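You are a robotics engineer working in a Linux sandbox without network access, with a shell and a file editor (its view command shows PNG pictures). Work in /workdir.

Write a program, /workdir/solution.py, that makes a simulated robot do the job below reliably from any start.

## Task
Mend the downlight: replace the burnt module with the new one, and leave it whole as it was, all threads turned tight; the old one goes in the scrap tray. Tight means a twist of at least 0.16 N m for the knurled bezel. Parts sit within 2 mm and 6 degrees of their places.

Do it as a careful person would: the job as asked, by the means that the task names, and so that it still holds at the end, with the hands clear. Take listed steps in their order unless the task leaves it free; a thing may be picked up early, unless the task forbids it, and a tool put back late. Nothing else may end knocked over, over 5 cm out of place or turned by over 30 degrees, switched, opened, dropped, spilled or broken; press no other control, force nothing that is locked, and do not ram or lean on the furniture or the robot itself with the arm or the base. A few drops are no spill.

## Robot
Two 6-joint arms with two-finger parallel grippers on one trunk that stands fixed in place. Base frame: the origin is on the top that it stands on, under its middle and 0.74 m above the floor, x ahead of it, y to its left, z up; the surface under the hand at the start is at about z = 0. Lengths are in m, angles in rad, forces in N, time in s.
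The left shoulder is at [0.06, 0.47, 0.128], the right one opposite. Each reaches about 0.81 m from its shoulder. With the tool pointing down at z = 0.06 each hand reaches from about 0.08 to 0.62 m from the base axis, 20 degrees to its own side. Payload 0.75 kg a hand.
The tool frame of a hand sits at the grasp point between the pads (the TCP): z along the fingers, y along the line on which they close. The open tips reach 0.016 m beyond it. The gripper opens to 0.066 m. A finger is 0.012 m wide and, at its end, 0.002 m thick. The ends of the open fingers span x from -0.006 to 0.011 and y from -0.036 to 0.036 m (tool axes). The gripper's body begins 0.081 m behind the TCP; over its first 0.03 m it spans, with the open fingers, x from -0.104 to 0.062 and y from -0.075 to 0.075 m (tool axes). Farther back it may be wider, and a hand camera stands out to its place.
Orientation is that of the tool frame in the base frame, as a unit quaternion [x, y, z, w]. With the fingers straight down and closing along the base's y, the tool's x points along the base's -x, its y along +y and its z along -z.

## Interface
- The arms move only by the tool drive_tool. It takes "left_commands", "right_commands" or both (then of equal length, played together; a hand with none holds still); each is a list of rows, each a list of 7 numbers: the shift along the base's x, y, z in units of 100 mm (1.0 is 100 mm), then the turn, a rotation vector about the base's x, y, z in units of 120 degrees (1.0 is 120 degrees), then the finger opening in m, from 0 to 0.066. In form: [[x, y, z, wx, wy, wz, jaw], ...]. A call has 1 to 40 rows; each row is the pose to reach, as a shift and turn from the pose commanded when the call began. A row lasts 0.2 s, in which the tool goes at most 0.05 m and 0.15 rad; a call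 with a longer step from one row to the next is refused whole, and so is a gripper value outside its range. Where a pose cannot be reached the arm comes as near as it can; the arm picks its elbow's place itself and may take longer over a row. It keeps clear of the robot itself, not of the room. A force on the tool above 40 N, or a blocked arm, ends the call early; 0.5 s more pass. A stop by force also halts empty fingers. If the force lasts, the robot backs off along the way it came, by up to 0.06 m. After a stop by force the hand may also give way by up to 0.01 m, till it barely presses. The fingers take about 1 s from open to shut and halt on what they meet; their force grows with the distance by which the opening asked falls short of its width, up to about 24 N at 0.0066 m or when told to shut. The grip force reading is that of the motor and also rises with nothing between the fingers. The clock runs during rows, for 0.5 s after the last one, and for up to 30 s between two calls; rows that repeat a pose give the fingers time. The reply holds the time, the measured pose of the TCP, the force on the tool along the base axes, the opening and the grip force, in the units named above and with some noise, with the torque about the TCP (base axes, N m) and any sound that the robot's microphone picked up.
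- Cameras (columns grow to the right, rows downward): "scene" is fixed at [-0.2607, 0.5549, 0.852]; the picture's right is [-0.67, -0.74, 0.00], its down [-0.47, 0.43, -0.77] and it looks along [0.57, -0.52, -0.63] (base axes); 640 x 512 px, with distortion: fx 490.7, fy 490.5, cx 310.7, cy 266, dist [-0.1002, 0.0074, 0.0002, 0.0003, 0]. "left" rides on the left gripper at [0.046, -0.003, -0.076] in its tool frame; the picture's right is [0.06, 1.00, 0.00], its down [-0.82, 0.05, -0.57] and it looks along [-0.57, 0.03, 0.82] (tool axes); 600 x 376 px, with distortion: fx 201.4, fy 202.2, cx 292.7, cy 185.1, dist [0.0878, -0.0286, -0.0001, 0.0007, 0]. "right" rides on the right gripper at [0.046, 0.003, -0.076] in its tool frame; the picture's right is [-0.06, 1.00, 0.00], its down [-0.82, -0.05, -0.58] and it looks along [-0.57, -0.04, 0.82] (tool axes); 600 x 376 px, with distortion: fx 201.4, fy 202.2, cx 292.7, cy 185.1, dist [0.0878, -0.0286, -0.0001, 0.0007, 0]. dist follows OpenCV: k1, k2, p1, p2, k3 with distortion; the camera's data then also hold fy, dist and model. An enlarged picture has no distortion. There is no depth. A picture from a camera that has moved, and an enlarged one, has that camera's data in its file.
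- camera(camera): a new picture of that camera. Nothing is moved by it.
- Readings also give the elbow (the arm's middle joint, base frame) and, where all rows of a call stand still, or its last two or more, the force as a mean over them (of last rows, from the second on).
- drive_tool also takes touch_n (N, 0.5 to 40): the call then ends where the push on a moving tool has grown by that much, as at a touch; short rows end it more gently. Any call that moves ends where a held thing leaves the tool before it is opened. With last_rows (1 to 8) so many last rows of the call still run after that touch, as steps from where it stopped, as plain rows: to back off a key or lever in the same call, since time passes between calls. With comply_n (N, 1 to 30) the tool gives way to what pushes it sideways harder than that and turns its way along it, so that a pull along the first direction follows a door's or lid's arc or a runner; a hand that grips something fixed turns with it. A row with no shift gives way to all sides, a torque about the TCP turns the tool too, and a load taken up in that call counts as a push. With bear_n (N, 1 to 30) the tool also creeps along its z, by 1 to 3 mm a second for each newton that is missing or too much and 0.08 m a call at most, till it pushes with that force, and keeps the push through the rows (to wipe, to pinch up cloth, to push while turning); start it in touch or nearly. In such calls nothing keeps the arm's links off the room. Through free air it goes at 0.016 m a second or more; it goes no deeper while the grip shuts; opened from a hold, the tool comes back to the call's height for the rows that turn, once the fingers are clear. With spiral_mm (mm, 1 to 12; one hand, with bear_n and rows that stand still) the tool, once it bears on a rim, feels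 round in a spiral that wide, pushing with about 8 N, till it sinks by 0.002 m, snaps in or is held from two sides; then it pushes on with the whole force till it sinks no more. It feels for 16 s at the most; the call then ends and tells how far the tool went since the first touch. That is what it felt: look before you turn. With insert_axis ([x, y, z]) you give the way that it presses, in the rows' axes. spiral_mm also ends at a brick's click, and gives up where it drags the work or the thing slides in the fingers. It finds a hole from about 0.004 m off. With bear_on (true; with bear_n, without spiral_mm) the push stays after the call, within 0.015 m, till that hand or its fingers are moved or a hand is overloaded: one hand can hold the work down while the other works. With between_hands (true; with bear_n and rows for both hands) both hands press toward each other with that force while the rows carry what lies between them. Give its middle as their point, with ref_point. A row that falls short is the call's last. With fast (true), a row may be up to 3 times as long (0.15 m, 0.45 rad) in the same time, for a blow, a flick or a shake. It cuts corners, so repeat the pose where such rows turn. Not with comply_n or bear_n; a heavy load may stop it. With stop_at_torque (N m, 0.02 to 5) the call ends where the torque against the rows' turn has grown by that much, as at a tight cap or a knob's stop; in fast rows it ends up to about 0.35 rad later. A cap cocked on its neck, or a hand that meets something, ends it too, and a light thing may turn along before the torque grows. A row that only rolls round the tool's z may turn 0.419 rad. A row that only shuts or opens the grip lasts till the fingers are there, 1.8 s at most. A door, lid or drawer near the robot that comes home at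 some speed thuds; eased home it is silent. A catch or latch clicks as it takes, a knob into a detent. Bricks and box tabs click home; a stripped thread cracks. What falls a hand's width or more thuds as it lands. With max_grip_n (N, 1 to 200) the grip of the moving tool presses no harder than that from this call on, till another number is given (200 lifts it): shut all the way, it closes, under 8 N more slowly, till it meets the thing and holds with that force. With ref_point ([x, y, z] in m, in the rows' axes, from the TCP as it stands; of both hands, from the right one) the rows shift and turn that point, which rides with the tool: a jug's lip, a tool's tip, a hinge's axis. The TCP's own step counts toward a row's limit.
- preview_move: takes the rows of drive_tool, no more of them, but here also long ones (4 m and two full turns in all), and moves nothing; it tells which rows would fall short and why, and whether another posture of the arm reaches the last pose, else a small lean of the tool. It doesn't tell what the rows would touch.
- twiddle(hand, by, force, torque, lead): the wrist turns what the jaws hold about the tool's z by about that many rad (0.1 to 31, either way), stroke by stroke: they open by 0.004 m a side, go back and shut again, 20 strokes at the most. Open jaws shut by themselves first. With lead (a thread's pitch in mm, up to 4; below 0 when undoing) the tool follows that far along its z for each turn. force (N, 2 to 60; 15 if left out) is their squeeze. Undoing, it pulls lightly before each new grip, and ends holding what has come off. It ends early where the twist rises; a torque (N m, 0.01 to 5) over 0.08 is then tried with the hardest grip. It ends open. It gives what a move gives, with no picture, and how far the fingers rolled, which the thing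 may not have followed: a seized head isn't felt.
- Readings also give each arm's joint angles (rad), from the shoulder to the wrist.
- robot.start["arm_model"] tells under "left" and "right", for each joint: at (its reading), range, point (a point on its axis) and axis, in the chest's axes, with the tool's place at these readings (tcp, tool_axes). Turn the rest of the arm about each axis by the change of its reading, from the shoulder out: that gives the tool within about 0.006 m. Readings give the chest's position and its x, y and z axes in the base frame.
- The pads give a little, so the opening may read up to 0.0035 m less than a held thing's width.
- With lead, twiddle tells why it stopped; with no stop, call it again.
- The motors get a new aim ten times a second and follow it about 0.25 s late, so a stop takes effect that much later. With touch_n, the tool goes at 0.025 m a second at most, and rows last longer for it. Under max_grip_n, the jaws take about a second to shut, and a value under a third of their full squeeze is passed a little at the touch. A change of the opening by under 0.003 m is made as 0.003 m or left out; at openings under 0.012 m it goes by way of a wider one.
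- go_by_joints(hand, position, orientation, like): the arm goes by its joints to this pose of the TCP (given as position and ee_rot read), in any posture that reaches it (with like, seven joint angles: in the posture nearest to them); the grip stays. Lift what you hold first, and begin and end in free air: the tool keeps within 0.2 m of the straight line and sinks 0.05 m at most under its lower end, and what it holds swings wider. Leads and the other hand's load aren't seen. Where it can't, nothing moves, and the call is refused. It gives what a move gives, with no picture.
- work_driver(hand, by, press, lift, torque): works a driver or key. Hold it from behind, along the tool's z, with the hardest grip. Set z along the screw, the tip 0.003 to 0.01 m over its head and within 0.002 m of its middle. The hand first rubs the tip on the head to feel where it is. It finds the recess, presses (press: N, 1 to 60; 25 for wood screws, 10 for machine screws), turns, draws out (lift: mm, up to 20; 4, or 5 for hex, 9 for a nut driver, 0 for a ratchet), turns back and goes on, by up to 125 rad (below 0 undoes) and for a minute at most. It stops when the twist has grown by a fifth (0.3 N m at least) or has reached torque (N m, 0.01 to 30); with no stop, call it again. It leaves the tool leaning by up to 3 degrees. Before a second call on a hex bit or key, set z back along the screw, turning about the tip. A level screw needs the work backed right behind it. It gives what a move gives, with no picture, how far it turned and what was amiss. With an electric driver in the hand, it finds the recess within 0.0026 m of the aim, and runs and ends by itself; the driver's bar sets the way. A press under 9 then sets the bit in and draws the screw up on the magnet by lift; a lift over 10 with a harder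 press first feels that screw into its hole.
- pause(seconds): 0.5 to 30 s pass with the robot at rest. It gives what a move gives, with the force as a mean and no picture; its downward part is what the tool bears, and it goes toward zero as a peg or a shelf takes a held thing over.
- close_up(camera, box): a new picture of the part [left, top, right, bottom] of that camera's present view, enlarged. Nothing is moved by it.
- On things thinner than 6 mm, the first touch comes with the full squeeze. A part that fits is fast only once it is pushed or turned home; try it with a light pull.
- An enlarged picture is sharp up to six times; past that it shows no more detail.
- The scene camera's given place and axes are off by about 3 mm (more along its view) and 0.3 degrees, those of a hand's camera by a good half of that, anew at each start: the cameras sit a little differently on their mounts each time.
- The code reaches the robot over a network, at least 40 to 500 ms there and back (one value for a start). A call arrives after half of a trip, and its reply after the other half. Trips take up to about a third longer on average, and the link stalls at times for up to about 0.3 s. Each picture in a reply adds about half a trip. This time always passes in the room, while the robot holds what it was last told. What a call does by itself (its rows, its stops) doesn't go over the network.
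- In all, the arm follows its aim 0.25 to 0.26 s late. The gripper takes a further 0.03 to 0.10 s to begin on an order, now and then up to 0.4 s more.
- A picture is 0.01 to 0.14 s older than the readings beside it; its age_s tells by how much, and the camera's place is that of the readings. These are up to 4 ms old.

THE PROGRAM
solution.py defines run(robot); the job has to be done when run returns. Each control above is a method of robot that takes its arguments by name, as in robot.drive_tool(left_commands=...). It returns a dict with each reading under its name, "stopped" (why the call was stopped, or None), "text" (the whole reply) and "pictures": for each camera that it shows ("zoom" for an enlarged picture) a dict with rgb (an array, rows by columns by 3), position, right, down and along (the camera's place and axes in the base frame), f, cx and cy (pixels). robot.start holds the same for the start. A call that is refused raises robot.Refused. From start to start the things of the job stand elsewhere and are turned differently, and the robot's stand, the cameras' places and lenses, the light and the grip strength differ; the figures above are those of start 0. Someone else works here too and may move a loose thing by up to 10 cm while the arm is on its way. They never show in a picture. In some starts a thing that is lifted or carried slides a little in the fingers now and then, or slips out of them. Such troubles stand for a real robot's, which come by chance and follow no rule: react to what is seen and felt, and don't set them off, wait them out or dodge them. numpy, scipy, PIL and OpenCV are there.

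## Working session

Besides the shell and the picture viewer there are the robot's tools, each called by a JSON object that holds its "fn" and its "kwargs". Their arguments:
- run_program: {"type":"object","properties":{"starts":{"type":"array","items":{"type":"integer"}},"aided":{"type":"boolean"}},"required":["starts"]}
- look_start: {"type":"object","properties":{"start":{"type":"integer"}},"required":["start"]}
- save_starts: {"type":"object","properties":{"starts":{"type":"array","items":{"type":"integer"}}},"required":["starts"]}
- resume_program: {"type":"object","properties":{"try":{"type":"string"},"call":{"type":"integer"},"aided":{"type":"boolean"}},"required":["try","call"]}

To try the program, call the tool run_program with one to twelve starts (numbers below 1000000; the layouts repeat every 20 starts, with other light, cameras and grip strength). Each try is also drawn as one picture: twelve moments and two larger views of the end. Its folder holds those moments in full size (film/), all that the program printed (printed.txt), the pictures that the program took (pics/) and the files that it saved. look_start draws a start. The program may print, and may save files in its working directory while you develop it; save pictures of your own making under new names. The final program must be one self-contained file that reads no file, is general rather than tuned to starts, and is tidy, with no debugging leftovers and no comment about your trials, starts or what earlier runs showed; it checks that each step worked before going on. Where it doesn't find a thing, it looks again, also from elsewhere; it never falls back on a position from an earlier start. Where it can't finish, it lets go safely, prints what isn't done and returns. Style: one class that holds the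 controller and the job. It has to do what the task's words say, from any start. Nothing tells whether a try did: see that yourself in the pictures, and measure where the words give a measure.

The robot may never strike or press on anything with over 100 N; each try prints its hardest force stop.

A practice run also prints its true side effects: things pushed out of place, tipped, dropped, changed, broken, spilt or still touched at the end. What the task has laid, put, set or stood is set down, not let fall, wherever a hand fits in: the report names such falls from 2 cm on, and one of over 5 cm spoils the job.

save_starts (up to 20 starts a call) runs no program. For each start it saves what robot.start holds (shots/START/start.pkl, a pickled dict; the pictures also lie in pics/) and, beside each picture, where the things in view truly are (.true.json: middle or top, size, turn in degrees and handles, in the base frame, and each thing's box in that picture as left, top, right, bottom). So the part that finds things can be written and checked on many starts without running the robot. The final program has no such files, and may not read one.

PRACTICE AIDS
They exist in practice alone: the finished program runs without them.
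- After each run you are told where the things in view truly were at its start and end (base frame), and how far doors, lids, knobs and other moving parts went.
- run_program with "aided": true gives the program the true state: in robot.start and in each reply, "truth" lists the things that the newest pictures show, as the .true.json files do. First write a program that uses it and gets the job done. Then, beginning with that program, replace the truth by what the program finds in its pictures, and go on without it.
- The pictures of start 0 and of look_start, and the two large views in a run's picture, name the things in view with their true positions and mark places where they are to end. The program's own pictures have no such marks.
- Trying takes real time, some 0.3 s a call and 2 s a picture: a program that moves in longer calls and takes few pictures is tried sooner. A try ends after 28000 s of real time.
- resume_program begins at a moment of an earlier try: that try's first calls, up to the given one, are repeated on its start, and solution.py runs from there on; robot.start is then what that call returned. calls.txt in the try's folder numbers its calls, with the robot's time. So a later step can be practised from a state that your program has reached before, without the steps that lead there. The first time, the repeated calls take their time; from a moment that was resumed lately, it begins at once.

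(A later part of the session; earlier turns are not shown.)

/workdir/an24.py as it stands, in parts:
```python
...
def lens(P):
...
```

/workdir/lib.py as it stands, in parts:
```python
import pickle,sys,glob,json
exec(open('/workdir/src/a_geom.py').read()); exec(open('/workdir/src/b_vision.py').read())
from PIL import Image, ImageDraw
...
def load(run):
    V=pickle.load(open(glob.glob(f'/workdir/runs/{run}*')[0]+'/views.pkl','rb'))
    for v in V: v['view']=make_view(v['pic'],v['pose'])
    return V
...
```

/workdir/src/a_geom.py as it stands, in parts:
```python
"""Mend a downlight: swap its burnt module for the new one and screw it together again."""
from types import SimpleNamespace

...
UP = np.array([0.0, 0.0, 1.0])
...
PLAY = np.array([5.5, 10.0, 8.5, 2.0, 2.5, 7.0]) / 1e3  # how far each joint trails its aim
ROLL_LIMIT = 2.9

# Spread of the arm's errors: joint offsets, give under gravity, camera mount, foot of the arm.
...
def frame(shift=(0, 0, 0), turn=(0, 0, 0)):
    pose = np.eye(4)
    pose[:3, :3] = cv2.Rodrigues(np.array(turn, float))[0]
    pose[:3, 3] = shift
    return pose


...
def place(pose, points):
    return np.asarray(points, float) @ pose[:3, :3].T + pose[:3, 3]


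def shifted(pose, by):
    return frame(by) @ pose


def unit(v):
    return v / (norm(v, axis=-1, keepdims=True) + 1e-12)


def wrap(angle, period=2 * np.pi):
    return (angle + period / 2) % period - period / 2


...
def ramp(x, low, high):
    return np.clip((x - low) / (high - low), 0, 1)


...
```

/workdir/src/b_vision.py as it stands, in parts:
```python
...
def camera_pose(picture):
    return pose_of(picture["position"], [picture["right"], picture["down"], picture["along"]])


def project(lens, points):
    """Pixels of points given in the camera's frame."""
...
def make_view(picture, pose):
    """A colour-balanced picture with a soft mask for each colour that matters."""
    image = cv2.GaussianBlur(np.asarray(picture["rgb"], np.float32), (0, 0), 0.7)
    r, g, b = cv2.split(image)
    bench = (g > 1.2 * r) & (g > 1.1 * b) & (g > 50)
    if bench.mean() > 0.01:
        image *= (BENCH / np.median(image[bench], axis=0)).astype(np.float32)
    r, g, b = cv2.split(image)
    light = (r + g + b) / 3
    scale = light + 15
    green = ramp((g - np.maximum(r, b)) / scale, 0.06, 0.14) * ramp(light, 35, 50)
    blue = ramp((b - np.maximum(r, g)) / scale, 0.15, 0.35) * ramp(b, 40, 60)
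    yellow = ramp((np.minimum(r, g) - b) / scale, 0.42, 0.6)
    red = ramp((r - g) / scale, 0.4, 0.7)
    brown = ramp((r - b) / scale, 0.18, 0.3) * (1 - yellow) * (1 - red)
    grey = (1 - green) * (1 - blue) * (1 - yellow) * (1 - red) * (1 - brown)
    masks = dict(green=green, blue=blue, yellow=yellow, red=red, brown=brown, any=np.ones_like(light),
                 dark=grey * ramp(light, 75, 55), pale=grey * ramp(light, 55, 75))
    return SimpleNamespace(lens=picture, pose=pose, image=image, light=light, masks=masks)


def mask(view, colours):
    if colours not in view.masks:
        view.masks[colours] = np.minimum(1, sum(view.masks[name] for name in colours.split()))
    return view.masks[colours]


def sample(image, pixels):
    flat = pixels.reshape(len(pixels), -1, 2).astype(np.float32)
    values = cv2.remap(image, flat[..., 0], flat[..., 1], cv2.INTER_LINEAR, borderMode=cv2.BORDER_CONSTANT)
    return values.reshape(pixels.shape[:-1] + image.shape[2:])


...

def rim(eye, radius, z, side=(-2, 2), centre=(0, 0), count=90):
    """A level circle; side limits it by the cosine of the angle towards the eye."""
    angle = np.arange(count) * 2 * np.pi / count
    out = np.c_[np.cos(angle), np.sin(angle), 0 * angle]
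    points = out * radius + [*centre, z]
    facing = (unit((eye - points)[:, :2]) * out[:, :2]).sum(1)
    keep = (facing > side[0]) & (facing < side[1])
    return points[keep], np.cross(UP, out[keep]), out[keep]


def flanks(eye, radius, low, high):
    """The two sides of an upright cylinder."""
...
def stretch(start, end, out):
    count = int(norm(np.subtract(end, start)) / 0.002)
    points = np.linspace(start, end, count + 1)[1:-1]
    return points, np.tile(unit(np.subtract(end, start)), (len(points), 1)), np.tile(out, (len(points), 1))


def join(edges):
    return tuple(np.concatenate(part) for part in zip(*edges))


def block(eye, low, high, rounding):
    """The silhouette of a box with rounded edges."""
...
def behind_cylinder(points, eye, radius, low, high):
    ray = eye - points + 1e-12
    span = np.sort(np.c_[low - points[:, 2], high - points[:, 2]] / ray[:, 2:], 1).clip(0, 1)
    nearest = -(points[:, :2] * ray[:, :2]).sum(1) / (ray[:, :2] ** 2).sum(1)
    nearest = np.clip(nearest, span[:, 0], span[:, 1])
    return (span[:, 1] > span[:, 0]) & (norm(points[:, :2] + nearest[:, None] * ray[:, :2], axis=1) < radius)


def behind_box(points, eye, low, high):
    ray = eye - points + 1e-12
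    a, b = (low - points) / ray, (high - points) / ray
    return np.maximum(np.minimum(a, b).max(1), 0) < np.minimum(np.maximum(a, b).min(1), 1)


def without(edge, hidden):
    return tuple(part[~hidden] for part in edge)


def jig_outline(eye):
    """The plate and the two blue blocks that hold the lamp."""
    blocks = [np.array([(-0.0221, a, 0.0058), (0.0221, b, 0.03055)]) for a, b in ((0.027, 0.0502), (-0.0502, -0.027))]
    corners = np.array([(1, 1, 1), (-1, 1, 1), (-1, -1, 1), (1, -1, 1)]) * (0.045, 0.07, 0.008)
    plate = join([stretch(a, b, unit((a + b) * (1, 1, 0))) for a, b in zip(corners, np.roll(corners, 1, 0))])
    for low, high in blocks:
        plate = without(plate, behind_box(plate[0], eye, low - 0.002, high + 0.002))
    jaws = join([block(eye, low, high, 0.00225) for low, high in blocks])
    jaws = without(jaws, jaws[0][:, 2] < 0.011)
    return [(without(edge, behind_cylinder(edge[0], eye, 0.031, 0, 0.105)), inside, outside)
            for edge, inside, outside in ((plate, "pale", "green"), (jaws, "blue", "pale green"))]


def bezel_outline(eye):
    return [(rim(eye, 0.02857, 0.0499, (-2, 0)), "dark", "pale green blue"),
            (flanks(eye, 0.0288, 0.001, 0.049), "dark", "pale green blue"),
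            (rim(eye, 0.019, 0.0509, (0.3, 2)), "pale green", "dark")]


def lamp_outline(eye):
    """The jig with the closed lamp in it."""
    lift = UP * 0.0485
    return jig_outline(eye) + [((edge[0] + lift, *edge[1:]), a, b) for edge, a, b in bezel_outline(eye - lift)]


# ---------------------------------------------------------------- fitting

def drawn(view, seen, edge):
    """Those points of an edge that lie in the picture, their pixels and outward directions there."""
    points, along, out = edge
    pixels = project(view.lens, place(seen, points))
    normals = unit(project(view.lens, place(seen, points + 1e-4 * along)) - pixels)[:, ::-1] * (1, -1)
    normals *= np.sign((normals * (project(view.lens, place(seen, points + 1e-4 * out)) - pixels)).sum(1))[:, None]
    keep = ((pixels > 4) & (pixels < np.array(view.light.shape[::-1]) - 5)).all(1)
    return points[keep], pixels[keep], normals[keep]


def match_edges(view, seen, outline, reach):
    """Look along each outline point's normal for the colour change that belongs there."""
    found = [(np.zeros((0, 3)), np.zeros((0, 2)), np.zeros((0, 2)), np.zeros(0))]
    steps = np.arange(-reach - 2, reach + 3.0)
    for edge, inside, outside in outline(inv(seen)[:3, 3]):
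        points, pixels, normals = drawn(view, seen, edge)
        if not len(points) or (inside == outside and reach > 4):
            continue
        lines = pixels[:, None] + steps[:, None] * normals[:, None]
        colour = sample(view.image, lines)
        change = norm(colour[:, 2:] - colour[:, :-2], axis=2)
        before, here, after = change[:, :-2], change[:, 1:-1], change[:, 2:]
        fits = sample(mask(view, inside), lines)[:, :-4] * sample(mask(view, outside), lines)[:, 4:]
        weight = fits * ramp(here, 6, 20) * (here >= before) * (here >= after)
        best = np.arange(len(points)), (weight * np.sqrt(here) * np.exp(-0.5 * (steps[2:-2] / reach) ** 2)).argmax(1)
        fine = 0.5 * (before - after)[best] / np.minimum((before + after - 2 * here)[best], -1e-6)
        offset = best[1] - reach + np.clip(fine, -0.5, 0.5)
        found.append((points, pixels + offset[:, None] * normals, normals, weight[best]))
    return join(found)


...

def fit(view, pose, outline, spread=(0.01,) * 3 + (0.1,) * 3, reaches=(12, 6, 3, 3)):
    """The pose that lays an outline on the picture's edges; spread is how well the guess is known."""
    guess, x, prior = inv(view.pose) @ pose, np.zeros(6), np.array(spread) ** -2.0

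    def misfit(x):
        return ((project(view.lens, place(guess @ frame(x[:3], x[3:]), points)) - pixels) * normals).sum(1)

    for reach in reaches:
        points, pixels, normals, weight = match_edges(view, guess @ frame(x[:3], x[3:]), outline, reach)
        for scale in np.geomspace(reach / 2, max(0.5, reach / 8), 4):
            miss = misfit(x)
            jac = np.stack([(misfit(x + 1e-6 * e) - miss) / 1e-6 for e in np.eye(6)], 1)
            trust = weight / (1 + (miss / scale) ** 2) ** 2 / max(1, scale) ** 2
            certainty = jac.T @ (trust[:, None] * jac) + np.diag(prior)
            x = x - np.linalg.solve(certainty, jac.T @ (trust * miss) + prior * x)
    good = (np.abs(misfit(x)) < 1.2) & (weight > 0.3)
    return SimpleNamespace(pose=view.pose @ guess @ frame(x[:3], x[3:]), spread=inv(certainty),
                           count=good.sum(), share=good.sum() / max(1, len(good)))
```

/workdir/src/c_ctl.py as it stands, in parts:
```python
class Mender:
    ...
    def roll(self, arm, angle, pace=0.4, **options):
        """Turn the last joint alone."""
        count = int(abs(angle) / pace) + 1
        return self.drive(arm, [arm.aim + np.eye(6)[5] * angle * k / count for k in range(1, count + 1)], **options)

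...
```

View /workdir/mine/m.png

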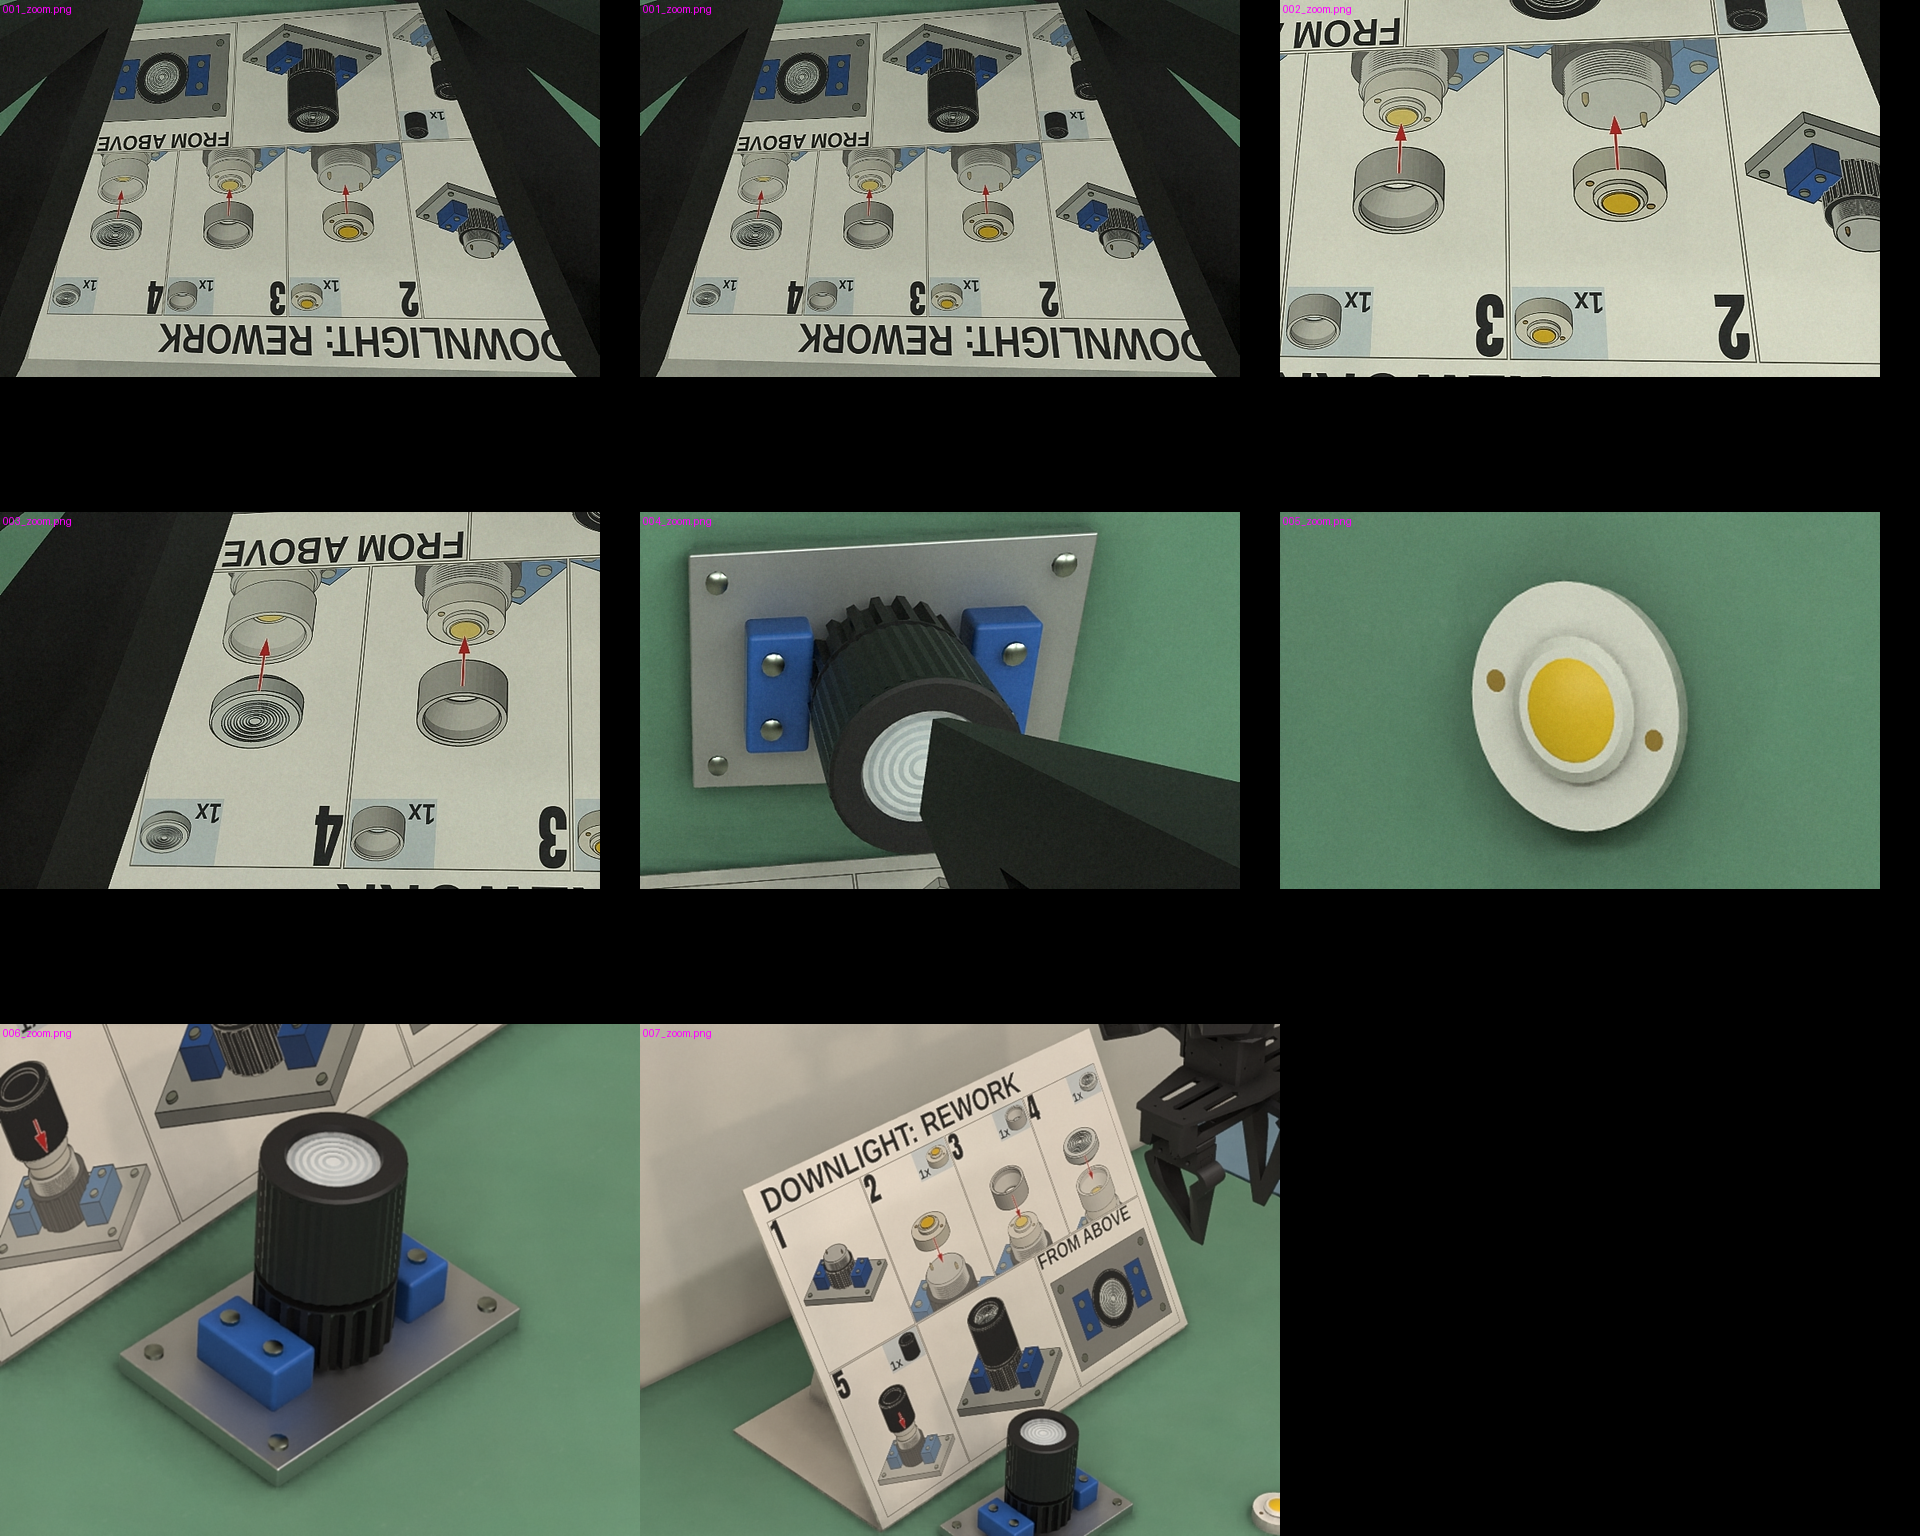

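```bash
cd /workdir; cp -r src src_old1; python - <<'E'
p='src/b_vision.py'; s=open(p).read()
a=s.index("def jig_outline(eye):"); b=s.index("# ---------------------------------------------------------------- fitting")
s=s[:a]+'''def jig_outline(eye):
    """The plate and the two blue blocks that hold the lamp."""
    blocks = [np.array([(-0.0221, a, 0.0063), (0.0221, b, 0.03105)]) for a, b in ((0.027, 0.0502), (-0.0502, -0.027))]
    corners = np.array([(1, 1, 1), (-1, 1, 1), (-1, -1, 1), (1, -1, 1)]) * (0.045, 0.07, 0.0085)
    plate = join([stretch(a, b, unit((a + b) * (1, 1, 0))) for a, b in zip(corners, np.roll(corners, 1, 0))])
    for low, high in blocks:
        plate = without(plate, behind_box(plate[0], eye, low - 0.002, high + 0.002))
    jaws = join([block(eye, low, high, 0.00225) for low, high in blocks])
    jaws = without(jaws, jaws[0][:, 2] < 0.0115)
    return [(without(edge, behind_cylinder(edge[0], eye, 0.031, 0, 0.105)), inside, outside)
            for edge, inside, outside in ((plate, "pale", "green"), (jaws, "blue", "pale green"))]


def bezel_outline(eye):
    return [(rim(eye, 0.02857, 0.05045, FAR), "dim", "lighter"),
            (flanks(eye, 0.0288, 0.001, 0.049), "dim", "lighter"),
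            (rim(eye, 0.0287, 0.0, NEAR), "dim", "lighter"),
            (rim(eye, 0.01903, 0.05155), "any", "any")]


def lens_outline(eye):
    """The lens on its reflector, which mirrors whatever is round it."""
    return [(rim(eye, 0.0225, 0.0248, (-0.6, 0)), "pale", "green dark blue"),
            (rim(eye, 0.0213, 0.026, (-2, -0.8)), "pale", "green dark blue"),
            (rim(eye, 0.0225, 0.018, NEAR), "any", "darker"),
            (rim(eye, 0.0225, 0.0248, NEAR), "any", "any"),
            (rim(eye, 0.0225, 0.0, NEAR), "any", "any"),
            (rim(eye, 0.01636, 0.026), "any", "lighter"),
            (rim(eye, 0.01485, 0.026), "any", "darker")]


def module_outline(eye, body, emitter, surround):
    return [(rim(eye, 0.0205, 0.011, FAR), body, surround),
            (rim(eye, 0.0085, 0.015), emitter, body),
            (rim(eye, 0.0205, 0.011, NEAR), "any", "darker"),
            (rim(eye, 0.0205, 0.0, NEAR), "any", "any"),
            (flanks(eye, 0.0205, 0, 0.011), "any", "any")]


def burnt_outline(eye):
    return module_outline(eye, "brown", "dark pale", "green dark blue pale red")


def new_outline(eye):
    dots = join([rim(eye, 0.00184, 0.0111, centre=(x, 0), count=16) for x in (-0.016, 0.016)])
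    return module_outline(eye, "pale", "yellow", "green dark blue") + [(dots, "yellow brown", "pale")]


def lamp_outline(eye):
    """The jig with the closed lamp in it."""
    lift = UP * TIGHT_HEIGHT
    return jig_outline(eye) + [((edge[0] + lift, *edge[1:]), a, b) for edge, a, b in bezel_outline(eye - lift)[:2]]


# ---------------------------------------------------------------- the things of the job
# Swatches are the colours that a thing shows at points of its own frame, whose origin is at its foot.

def ring(radius, z, count=16):
    return rim(UP, radius, z, count=count)[0]


def patch(xs, ys, z):
    """A grid of points, mirrored into all four quarters."""
    return np.array([(a * x, b * y, z) for x in xs for y in ys for a in (-1, 1) for b in (-1, 1)])


def border(x, y, z):
    return np.vstack([patch([x], np.linspace(0.1, 0.9, 3) * y, z), patch(np.linspace(0.1, 0.9, 3) * x, [y], z)])


LAMP = SimpleNamespace(name="lamp", radius=0.05, turns=12, swatches=[
    ("blue", patch([0.005, 0.017], [0.034, 0.044], 0.031)), ("dim", ring(0.024, 0.1)), ("pale", ring(0.008, 0.097)),
    ("pale dark blue", border(0.038, 0.063, 0.008)), ("green", border(0.058, 0.083, 0))])
TRAY = SimpleNamespace(name="scrap tray", radius=0.09, height=0.035, turns=12, swatches=[
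    ("red", border(0.03, 0.04, 0.004)), ("red", border(0.055, 0.07, 0.035)), ("red", border(0.044, 0.059, 0.004)),
    ("green pale dark", border(0.066, 0.081, 0.035))])

# hold: height of the finger pads on the part; entry and seat: heights of its foot as it meets the lamp and at home.
BEZEL = SimpleNamespace(
    name="bezel", radius=0.0287, height=0.0515, hold=0.027, entry=0.097, seat=0.053, turns=1, outline=bezel_outline,
    swatches=[("dim", ring(0.024, 0.0515)), ("dim", ring(0.024, 0.005)), ("green", ring(0.036, 0.0515)),
              ("green", ring(0.04, 0))])
LENS = SimpleNamespace(
    name="lens with reflector", radius=0.0225, height=0.026, hold=0.01, entry=0.0755, seat=0.071, turns=1,
    outline=lens_outline,
    swatches=[("pale", ring(0.004, 0.026)), ("pale", ring(0.018, 0.026)), ("green", ring(0.031, 0.026))])
BURNT = SimpleNamespace(
    name="burnt module", radius=0.0205, height=0.015, hold=0.0085, entry=0.068, seat=0.06, turns=1,
    outline=burnt_outline,
    swatches=[("brown", ring(0.016, 0.011)), ("dark pale", ring(0.004, 0.015)), ("green red", ring(0.032, 0.008))])
NEW = SimpleNamespace(
    name="new module", radius=0.0205, height=0.015, hold=0.0085, entry=0.068, seat=0.06, turns=1, outline=new_outline,
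    swatches=[("yellow brown", ring(0.004, 0.015)), ("pale", ring(0.016, 0.011)), ("green", ring(0.032, 0.008))])


def grid(xs, ys, step):
    return np.array([(x, y, 0) for x in np.arange(*xs, step) for y in np.arange(*ys, step)])


def coverage(view, colours, spots, points):
    """For each spot, the share of the points round it that show one of the colours."""
    pixels = project(view.lens, place(inv(view.pose), spots[:, None] + points))
    parts = np.array_split(pixels, len(spots) // 30000 + 1)
    return np.concatenate([sample(mask(view, colours), part).mean(1) for part in parts])


def search(view, thing):
    """The pose on the bench at which a thing's swatches fit a picture best, and how well they do."""
    best, (colours, points) = (0.0, None), thing.swatches[0]
    spots = grid((0.0, 0.7), (-0.6, 0.6), thing.radius / 8)
    for yaw in np.arange(thing.turns) * np.pi / thing.turns:
        turn, left, score = frame(turn=UP * yaw), spots, np.ones(len(spots))
        for colours, points in thing.swatches:
            if len(left):
                score = score * coverage(view, colours, left, place(turn, points))
                left, score = left[score > 0.05], score[score > 0.05]
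        if len(left) and score.max() > best[0]:
            top = score > 0.9 * score.max()
            top &= norm(left - left[score.argmax()], axis=1) < thing.radius / 2
            best = score.max(), shifted(turn, left[top].mean(0))
    return best


'''+s[b:]
s=s.replace("    best, (colours, points) = (0.0, None), thing.swatches[0]\n","    best = 0.0, None\n")
s=s.replace("any=np.ones_like(light),\n","any=np.ones_like(light),\n                 dim=ramp(light, 85, 65) * (1 - blue) * (1 - brown) * (1 - red),\n")
s=s.replace('''def rim(eye''','''NEAR, FAR = (0.15, 2), (-2, 0)
SHADES = {"lighter": 1, "darker": -1}


def rim(eye''',1)
a=s.index("def match_edges("); b=s.index("def fit(")
s=s[:a]+'''def belongs(view, inside, outside, inner, outer):
    """How well two sets of pixels show an edge's inside and outside; each is a function that picks from an image."""
    if outside in SHADES:
        return inner(mask(view, inside)) * ramp(SHADES[outside] * (outer(view.light) - inner(view.light)), 0, 8)
    return inner(mask(view, inside)) * outer(mask(view, outside))


def match_edges(view, seen, outline, reach):
    """Look along each outline point's normal for the colour change that belongs there."""
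    found = [(np.zeros((0, 3)), np.zeros((0, 2)), np.zeros((0, 2)), np.zeros(0))]
    steps = np.arange(-reach - 2, reach + 3.0)
    for edge, inside, outside in outline(inv(seen)[:3, 3]):
        points, pixels, normals = drawn(view, seen, edge)
        if not len(points) or (inside == "any" and reach > 6):
            continue
        lines = pixels[:, None] + steps[:, None] * normals[:, None]
        colour = sample(view.image, lines)
        change = norm(colour[:, 2:] - colour[:, :-2], axis=2)
        before, here, after = change[:, :-2], change[:, 1:-1], change[:, 2:]
        fits = belongs(view, inside, outside, partial(sample, pixels=lines[:, :-4]), partial(sample, pixels=lines[:, 4:]))
        weight = fits * ramp(here, 5, 16) * (here >= before) * (here >= after)
        best = np.arange(len(points)), (weight * np.sqrt(here) * np.exp(-0.5 * (steps[2:-2] / reach) ** 2)).argmax(1)
        fine = 0.5 * (before - after)[best] / np.minimum((before + after - 2 * here)[best], -1e-6)
        offset = best[1] - reach + np.clip(fine, -0.5, 0.5)
        found.append((points, pixels + offset[:, None] * normals, normals, weight[best]))
    return join(found)


def slide(view, pose, outline, reach):
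    """Shift a pose across the picture, by up to reach pixels, to where its outline fits best."""
    seen, size = inv(view.pose) @ pose, (2 * reach + 1,) * 2
    votes = np.zeros(size, np.float32)
    for edge, inside, outside in outline(inv(seen)[:3, 3]):
        if outside != "any":
            for _, pixel, normal in zip(*drawn(view, seen, edge)):
                windows = (partial(cv2.getRectSubPix, patchSize=size, center=pixel + k * normal) for k in (-3, 3))
                votes += belongs(view, inside, outside, *windows)
    row, column = np.unravel_index(cv2.GaussianBlur(votes, (0, 0), 1).argmax(), size)
    seen[:2, 3] += (np.array([column, row]) - reach) * seen[2, 3] / view.lens["f"]
    return view.pose @ seen


'''+s[b:]
s+='''

def measure(view, guesses, part, reach):
    """Fit a part's outline, starting from each guess and from reach pixels round it; None if it isn't there."""
    best = None
    for pose in guesses:
        for start in (pose, slide(view, pose, part.outline, reach)):
            found = fit(view, start, part.outline, reaches=(10, 5, 3, 3))
            if part is NEW:
                circle = ring(0.016, 0.011, 120)
                dots = coverage(view, "yellow brown", place(found.pose, circle), np.zeros((1, 3)))
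                dots = sum(np.roll(dots[:60] + dots[60:], k) * (4 - abs(k)) for k in range(-3, 4))
                turn = frame(turn=UP * wrap(dots.argmax() * np.pi / 60, np.pi))
                found = fit(view, found.pose @ turn, part.outline, reaches=(4, 3))
            if best is None or found.count > best.count:
                best = found
            if best.share > 0.8 and best.count > 150:
                return best
    return best if best.share > 0.5 and best.count > 100 else None
'''
open(p,'w').write(s)
p='src/a_geom.py'; s=open(p).read()
s=s.replace("from types import","from functools import partial\nfrom types import")
s=s.replace("ROLL_LIMIT = 2.9\n","ROLL_LIMIT = 2.8\nTIGHT_HEIGHT = 0.0485  # of the bezel's foot\n")
open(p,'w').write(s)
E
cat > an26.py <<'E'
from lib import *
import time
for k in range(20):
    S=pickle.load(open(f'shots/{k}/start.pkl','rb')); T={}
    for f in glob.glob(f'shots/{k}/pics/*.true.json'):
        for t in json.load(open(f))['things']:
            if 'centre' in t: T[t['name']]=t
    out=f'{k:2d}'
    for th,n in ((LAMP,'knurled bezel'),(TRAY,'scrap tray'),(NEW,'new module'),(LENS,None),(BURNT,None),(BEZEL,None)):
        out+=' |'+th.name[:4]
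        for c in ('scene','left','right'):
            v=make_view(S['pictures'][c],camera_pose(S['pictures'][c])); t0=time.time(); sc,p=search(v,th)
            out+=' %.2f'%sc+('' if not n else '    ' if p is None else '/%3.0f'%(1e3*norm(p[:2,3]-T[n]['centre'][:2])))
    print(out)
E
time python an26.py
```

```text
 0 |lamp 0.48/  4 0.00     0.28/ 16 |scra 0.44/  5 0.07/ 37 0.40/ 42 |new  0.95/  4 0.00     1.00/ 20 |lens 0.56 0.00 0.44 |burn 0.13 0.00 0.08 |beze 0.21 0.24 0.16
 1 |lamp 0.41/ 14 0.33/  2 0.44/ 12 |scra 0.08/ 37 0.69/  9 0.05/ 17 |new  0.96/ 15 0.00     1.00/ 10 |lens 0.61 0.45 0.53 |burn 0.14 0.00 0.08 |beze 0.32 0.11 0.22
 2 |lamp 0.74/ 10 0.00     0.13/ 24 |scra 0.37/ 13 0.00     0.00     |new  1.00/  8 0.00     0.00     |lens 0.51 0.32 0.49 |burn 0.11 0.00 0.06 |beze 0.34 0.24 0.16
 3 |lamp 0.53/  2 0.26/  4 0.40/ 11 |scra 0.11/ 32 0.45/ 14 0.00     |new  0.99/  2 0.00     1.00/  2 |lens 0.68 0.46 0.47 |burn 0.10 0.00 0.08 |beze 0.20 0.20 0.13
 4 |lamp 0.66/  2 0.20/  8 0.41/ 10 |scra 0.49/  3 0.24/ 11 0.00     |new  0.51/  7 0.00     0.00     |lens 0.51 0.50 0.47 |burn 0.09 0.00 0.10 |beze 0.21 0.19 0.13
 5 |lamp 0.60/  6 0.23/ 19 0.25/  2 |scra 0.47/ 14 0.50/ 24 0.00     |new  1.00/  5 0.21/ 32 0.88/  6 |lens 0.53 0.49 0.52 |burn 0.12 0.06 0.07 |beze 0.25 0.20 0.25
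 6 |lamp 0.62/  6 0.05/244 0.17/ 13 |scra 0.69/  9 0.00     0.00     |new  0.99/  5 0.00     0.00     |lens 0.64 0.52 0.46 |burn 0.09 0.00 0.00 |beze 0.19 0.21 0.12
 7 |lamp 0.57/  2 0.37/  8 0.61/  6 |scra 0.48/  5 0.78/  5 0.37/ 14 |new  0.97/  6 0.51/ 17 1.00/  9 |lens 0.67 0.52 0.45 |burn 0.10 0.10 0.12 |beze 0.18 0.16 0.21
 8 |lamp 0.39/ 13 0.00     0.27/ 19 |scra 0.00     0.31/ 16 0.28/ 50 |new  1.00/ 11 0.67/ 31 1.00/ 27 |lens 0.52 0.42 0.54 |burn 0.09 0.19 0.16 |beze 0.18 0.10 0.17
 9 |lamp 0.43/  6 0.41/  2 0.36/  8 |scra 0.00     0.88/  4 0.08/ 36 |new  1.00/  7 0.58/  9 1.00/  6 |lens 0.50 0.50 0.46 |burn 0.21 0.14 0.09 |beze 0.30 0.13 0.23
10 |lamp 0.54/ 12 0.41/ 12 0.50/  2 |scra 0.11/ 21 0.74/ 13 0.17/ 33 |new  0.95/  6 0.00     1.00/  1 |lens 0.45 0.55 0.45 |burn 0.15 0.00 0.10 |beze 0.21 0.21 0.13
11 |lamp 0.67/  6 0.38/ 23 0.37/ 16 |scra 0.43/  5 0.70/ 24 0.06/ 43 |new  1.00/  5 0.00     0.00     |lens 0.52 0.52 0.43 |burn 0.11 0.00 0.00 |beze 0.60 0.21 0.12
12 |lamp 0.25/  5 0.42/ 21 0.40/  6 |scra 0.33/  9 0.52/ 12 0.00     |new  0.98/  3 0.00     0.00     |lens 0.53 0.48 0.54 |burn 0.13 0.17 0.05 |beze 0.36 0.13 0.26
13 |lamp 0.45/  8 0.29/ 10 0.47/ 19 |scra 0.30/  5 0.46/ 11 0.08/ 48 |new  0.20/  7 0.09/ 19 0.92/ 13 |lens 0.58 0.47 0.51 |burn 0.12 0.19 0.09 |beze 0.33 0.14 0.22
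14 |lamp 0.71/  5 0.26/ 31 0.42/ 11 |scra 0.70/  5 0.76/ 20 0.00     |new  1.00/  5 0.10/ 33 0.11/  9 |lens 0.43 0.54 0.50 |burn 0.10 0.00 0.06 |beze 0.19 0.25 0.23
15 |lamp 0.70/ 16 0.30/ 22 0.39/ 21 |scra 0.70/ 17 0.35/ 21 0.05/ 61 |new  1.00/ 16 0.00     0.00     |lens 0.52 0.50 0.47 |burn 0.11 0.00 0.05 |beze 0.32 0.19 0.23
16 |lamp 0.65/  6 0.37/ 13 0.61/  4 |scra 0.41/  8 0.56/ 20 0.10/  5 |new  0.55/  4 0.00     0.00     |lens 0.53 0.49 0.47 |burn 0.10 0.17 0.05 |beze 0.23 0.13 0.24
17 |lamp 0.54/  6 0.17/  4 0.50/ 12 |scra 0.31/ 17 0.43/  9 0.00     |new  0.65/  5 1.00/  9 1.00/ 10 |lens 0.52 0.51 0.49 |burn 0.11 0.15 0.08 |beze 0.38 0.13 0.23
18 |lamp 0.59/  4 0.46/  8 0.06/ 62 |scra 0.47/  4 0.55/ 12 0.06/ 50 |new  0.99/  6 1.00/ 15 1.00/  3 |lens 0.64 0.64 0.48 |burn 0.10 0.12 0.11 |beze 0.24 0.15 0.23
19 |lamp 0.56/  8 0.37/ 21 0.31/  2 |scra 0.62/  4 0.56/ 17 0.22/ 38 |new  0.98/  7 0.00     0.00     |lens 0.67 0.53 0.48 |burn 0.14 0.16 0.05 |beze 0.19 0.13 0.24
real	1m34.398s
user	1m25.286s
sys	0m13.232s
```

```bash
cd /workdir; python - <<'E'
from lib import *
for k in range(20):
    S=pickle.load(open(f'shots/{k}/start.pkl','rb')); print(k,np.array(S['left_position'])*1e3,np.array(S['right_position'])*1e3,S['left_contact_force'],S['right_contact_force'],S['chest position'])
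print(S['arm_model']['left']['range'])
import collections
c=collections.Counter()
for f in glob.glob('runs/*/log.pkl'):
    try:
        for l in pickle.load(open(f,'rb')):
            r=l[-1] if not isinstance(l,dict) else l
            if isinstance(r,dict) and r.get('stopped'): c[r['stopped'][:200]]+=1
    except Exception as e: print(f,e)
print(c)
E
grep -h "STOP\|>>" runs/*/printed.txt | cut -c1-250 | sort | uniq | head -20
```

```text
0 [396.9 468.6 308.4] [ 275.4 -222.6  316.3] [-0.6, 0.0, -0.8] [0.2, -0.3, 0.5] [0.0, 0.0001, 0.128]
1 [349.5  51.5 246. ] [ 300.7 -290.6  281.1] [-0.3, -0.5, 0.2] [-0.1, 0.0, 0.5] [-0.0, 0.0001, 0.128]
2 [396.3 468.6 289.6] [ 331.1 -301.1  296.4] [0.2, 0.3, 0.5] [0.4, 0.1, 0.5] [0.0001, -0.0, 0.1279]
3 [343.6  81.6 246.5] [ 304.2 -179.7  279.7] [0.3, -0.4, 0.1] [0.4, 0.2, 0.5] [-0.0, 0.0003, 0.128]
4 [341.   91.3 246.7] [ 302.4 -183.   249. ] [0.7, -0.2, 0.2] [0.3, 0.2, 0.0] [-0.0001, -0.0001, 0.1282]
5 [345.2  73.2 246.3] [ 349.4 -229.1  248.8] [-0.4, 0.8, 0.6] [-0.3, 0.7, -0.5] [-0.0001, -0.0001, 0.128]
6 [344.4  77.1 246.9] [ 317.  -154.7  248. ] [-1.0, 0.5, -0.6] [-0.2, 0.1, 0.0] [-0.0, 0.0001, 0.1279]
7 [348.   61.1 246.3] [ 286.8 -207.7  317.4] [0.1, 0.6, -0.9] [-0.6, -0.1, 0.2] [-0.0001, -0.0001, 0.128]
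8 [287.7  19.7 246.3] [ 286.9 -206.4  318.1] [0.4, 0.1, 0.0] [-0.3, 0.5, 0.4] [0.0, 0.0, 0.1279]
9 [334.7 111.8 246.9] [ 314.9 -158.4  248. ] [0.5, -0.6, -0.4] [0.5, -0.1, 0.3] [-0.0, 0.0, 0.1278]
10 [317.8 273.2 322.3] [287.1 -18.3 246. ] [-0.4, -0.5, -0.4] [0.6, -0.2, -1.1] [-0.0002, -0.0001, 0.1279]
11 [307.8 174.8 287.2] [345.3 -66.6 247. ] [0.2, 0.4, -0.1] [-1.4, 0.0, -0.4] [-0.0002, -0.0002, 0.1279]
12 [304.5 180.8 249. ] [ 330.  -124.   247.9] [-0.2, -0.5, 0.0] [-1.0, -0.3, 0.1] [0.0, -0.0001, 0.128]
13 [304.9 178.7 248.1] [340.6 -86.5 246.7] [-0.5, -0.7, 0.3] [-0.9, 0.3, -1.0] [0.0, -0.0002, 0.1279]
14 [339.8 244.  248.1] [339.7 -92.4 246.9] [-0.3, 0.5, -0.1] [-0.5, 0.3, -0.7] [0.0, -0.0001, 0.1281]
15 [321.4 147.3 247.9] [ 335.9 -105.8  247.2] [-0.5, -0.2, -0.8] [-0.6, 0.6, 0.7] [-0.0001, 0.0001, 0.1279]
16 [300.6 187.8 297.7] [345.3 -67.6 246.8] [0.7, -0.2, 0.4] [-0.2, -0.7, -0.4] [0.0, 0.0002, 0.128]
17 [311.1 168.1 248. ] [346.8 -57.5 245.9] [-0.1, 1.0, -0.2] [-0.6, 0.4, 0.2] [0.0, -0.0002, 0.128]
18 [332.2 119.2 247.3] [ 298.4 -188.5  249. ] [0.4, -0.3, 0.2] [0.1, 0.3, 1.4] [-0.0, 0.0001, 0.1279]
19 [326.2 135.3 247.9] [ 310.8 -168.   294. ] [-0.2, 0.2, 0.1] [-1.3, 0.6, -0.6] [0.0, 0.0, 0.1279]
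[[-3.05433, 3.05433], [-1.81514, 1.22173], [0.0, 0.0], [0.03491, 3.10669], [-3.05433, 3.05433], [-1.8326, 2.19911], [-3.05433, 3.05433]]
Counter({"stopped in row 8 (right hand): the force on the tool changed by as much as was asked; the commanded pose now lies on the row's line, as far along as the tool got": 1})
   >> ["right joints allow a turn about the tool's z of: [1.92, -4.014]", "stopped in row 8 (right hand): the force on the tool changed by as much as was asked; the commanded pose now lies on the row's line, as far along as the tool got"]
   >> ["right joints allow a turn about the tool's z of: [2.269, -3.84]"]
   >> ['fingers rolled: -2.723', 'strokes: 5']
   >> ['fingers rolled: -6.283', 'strokes: 4']
```

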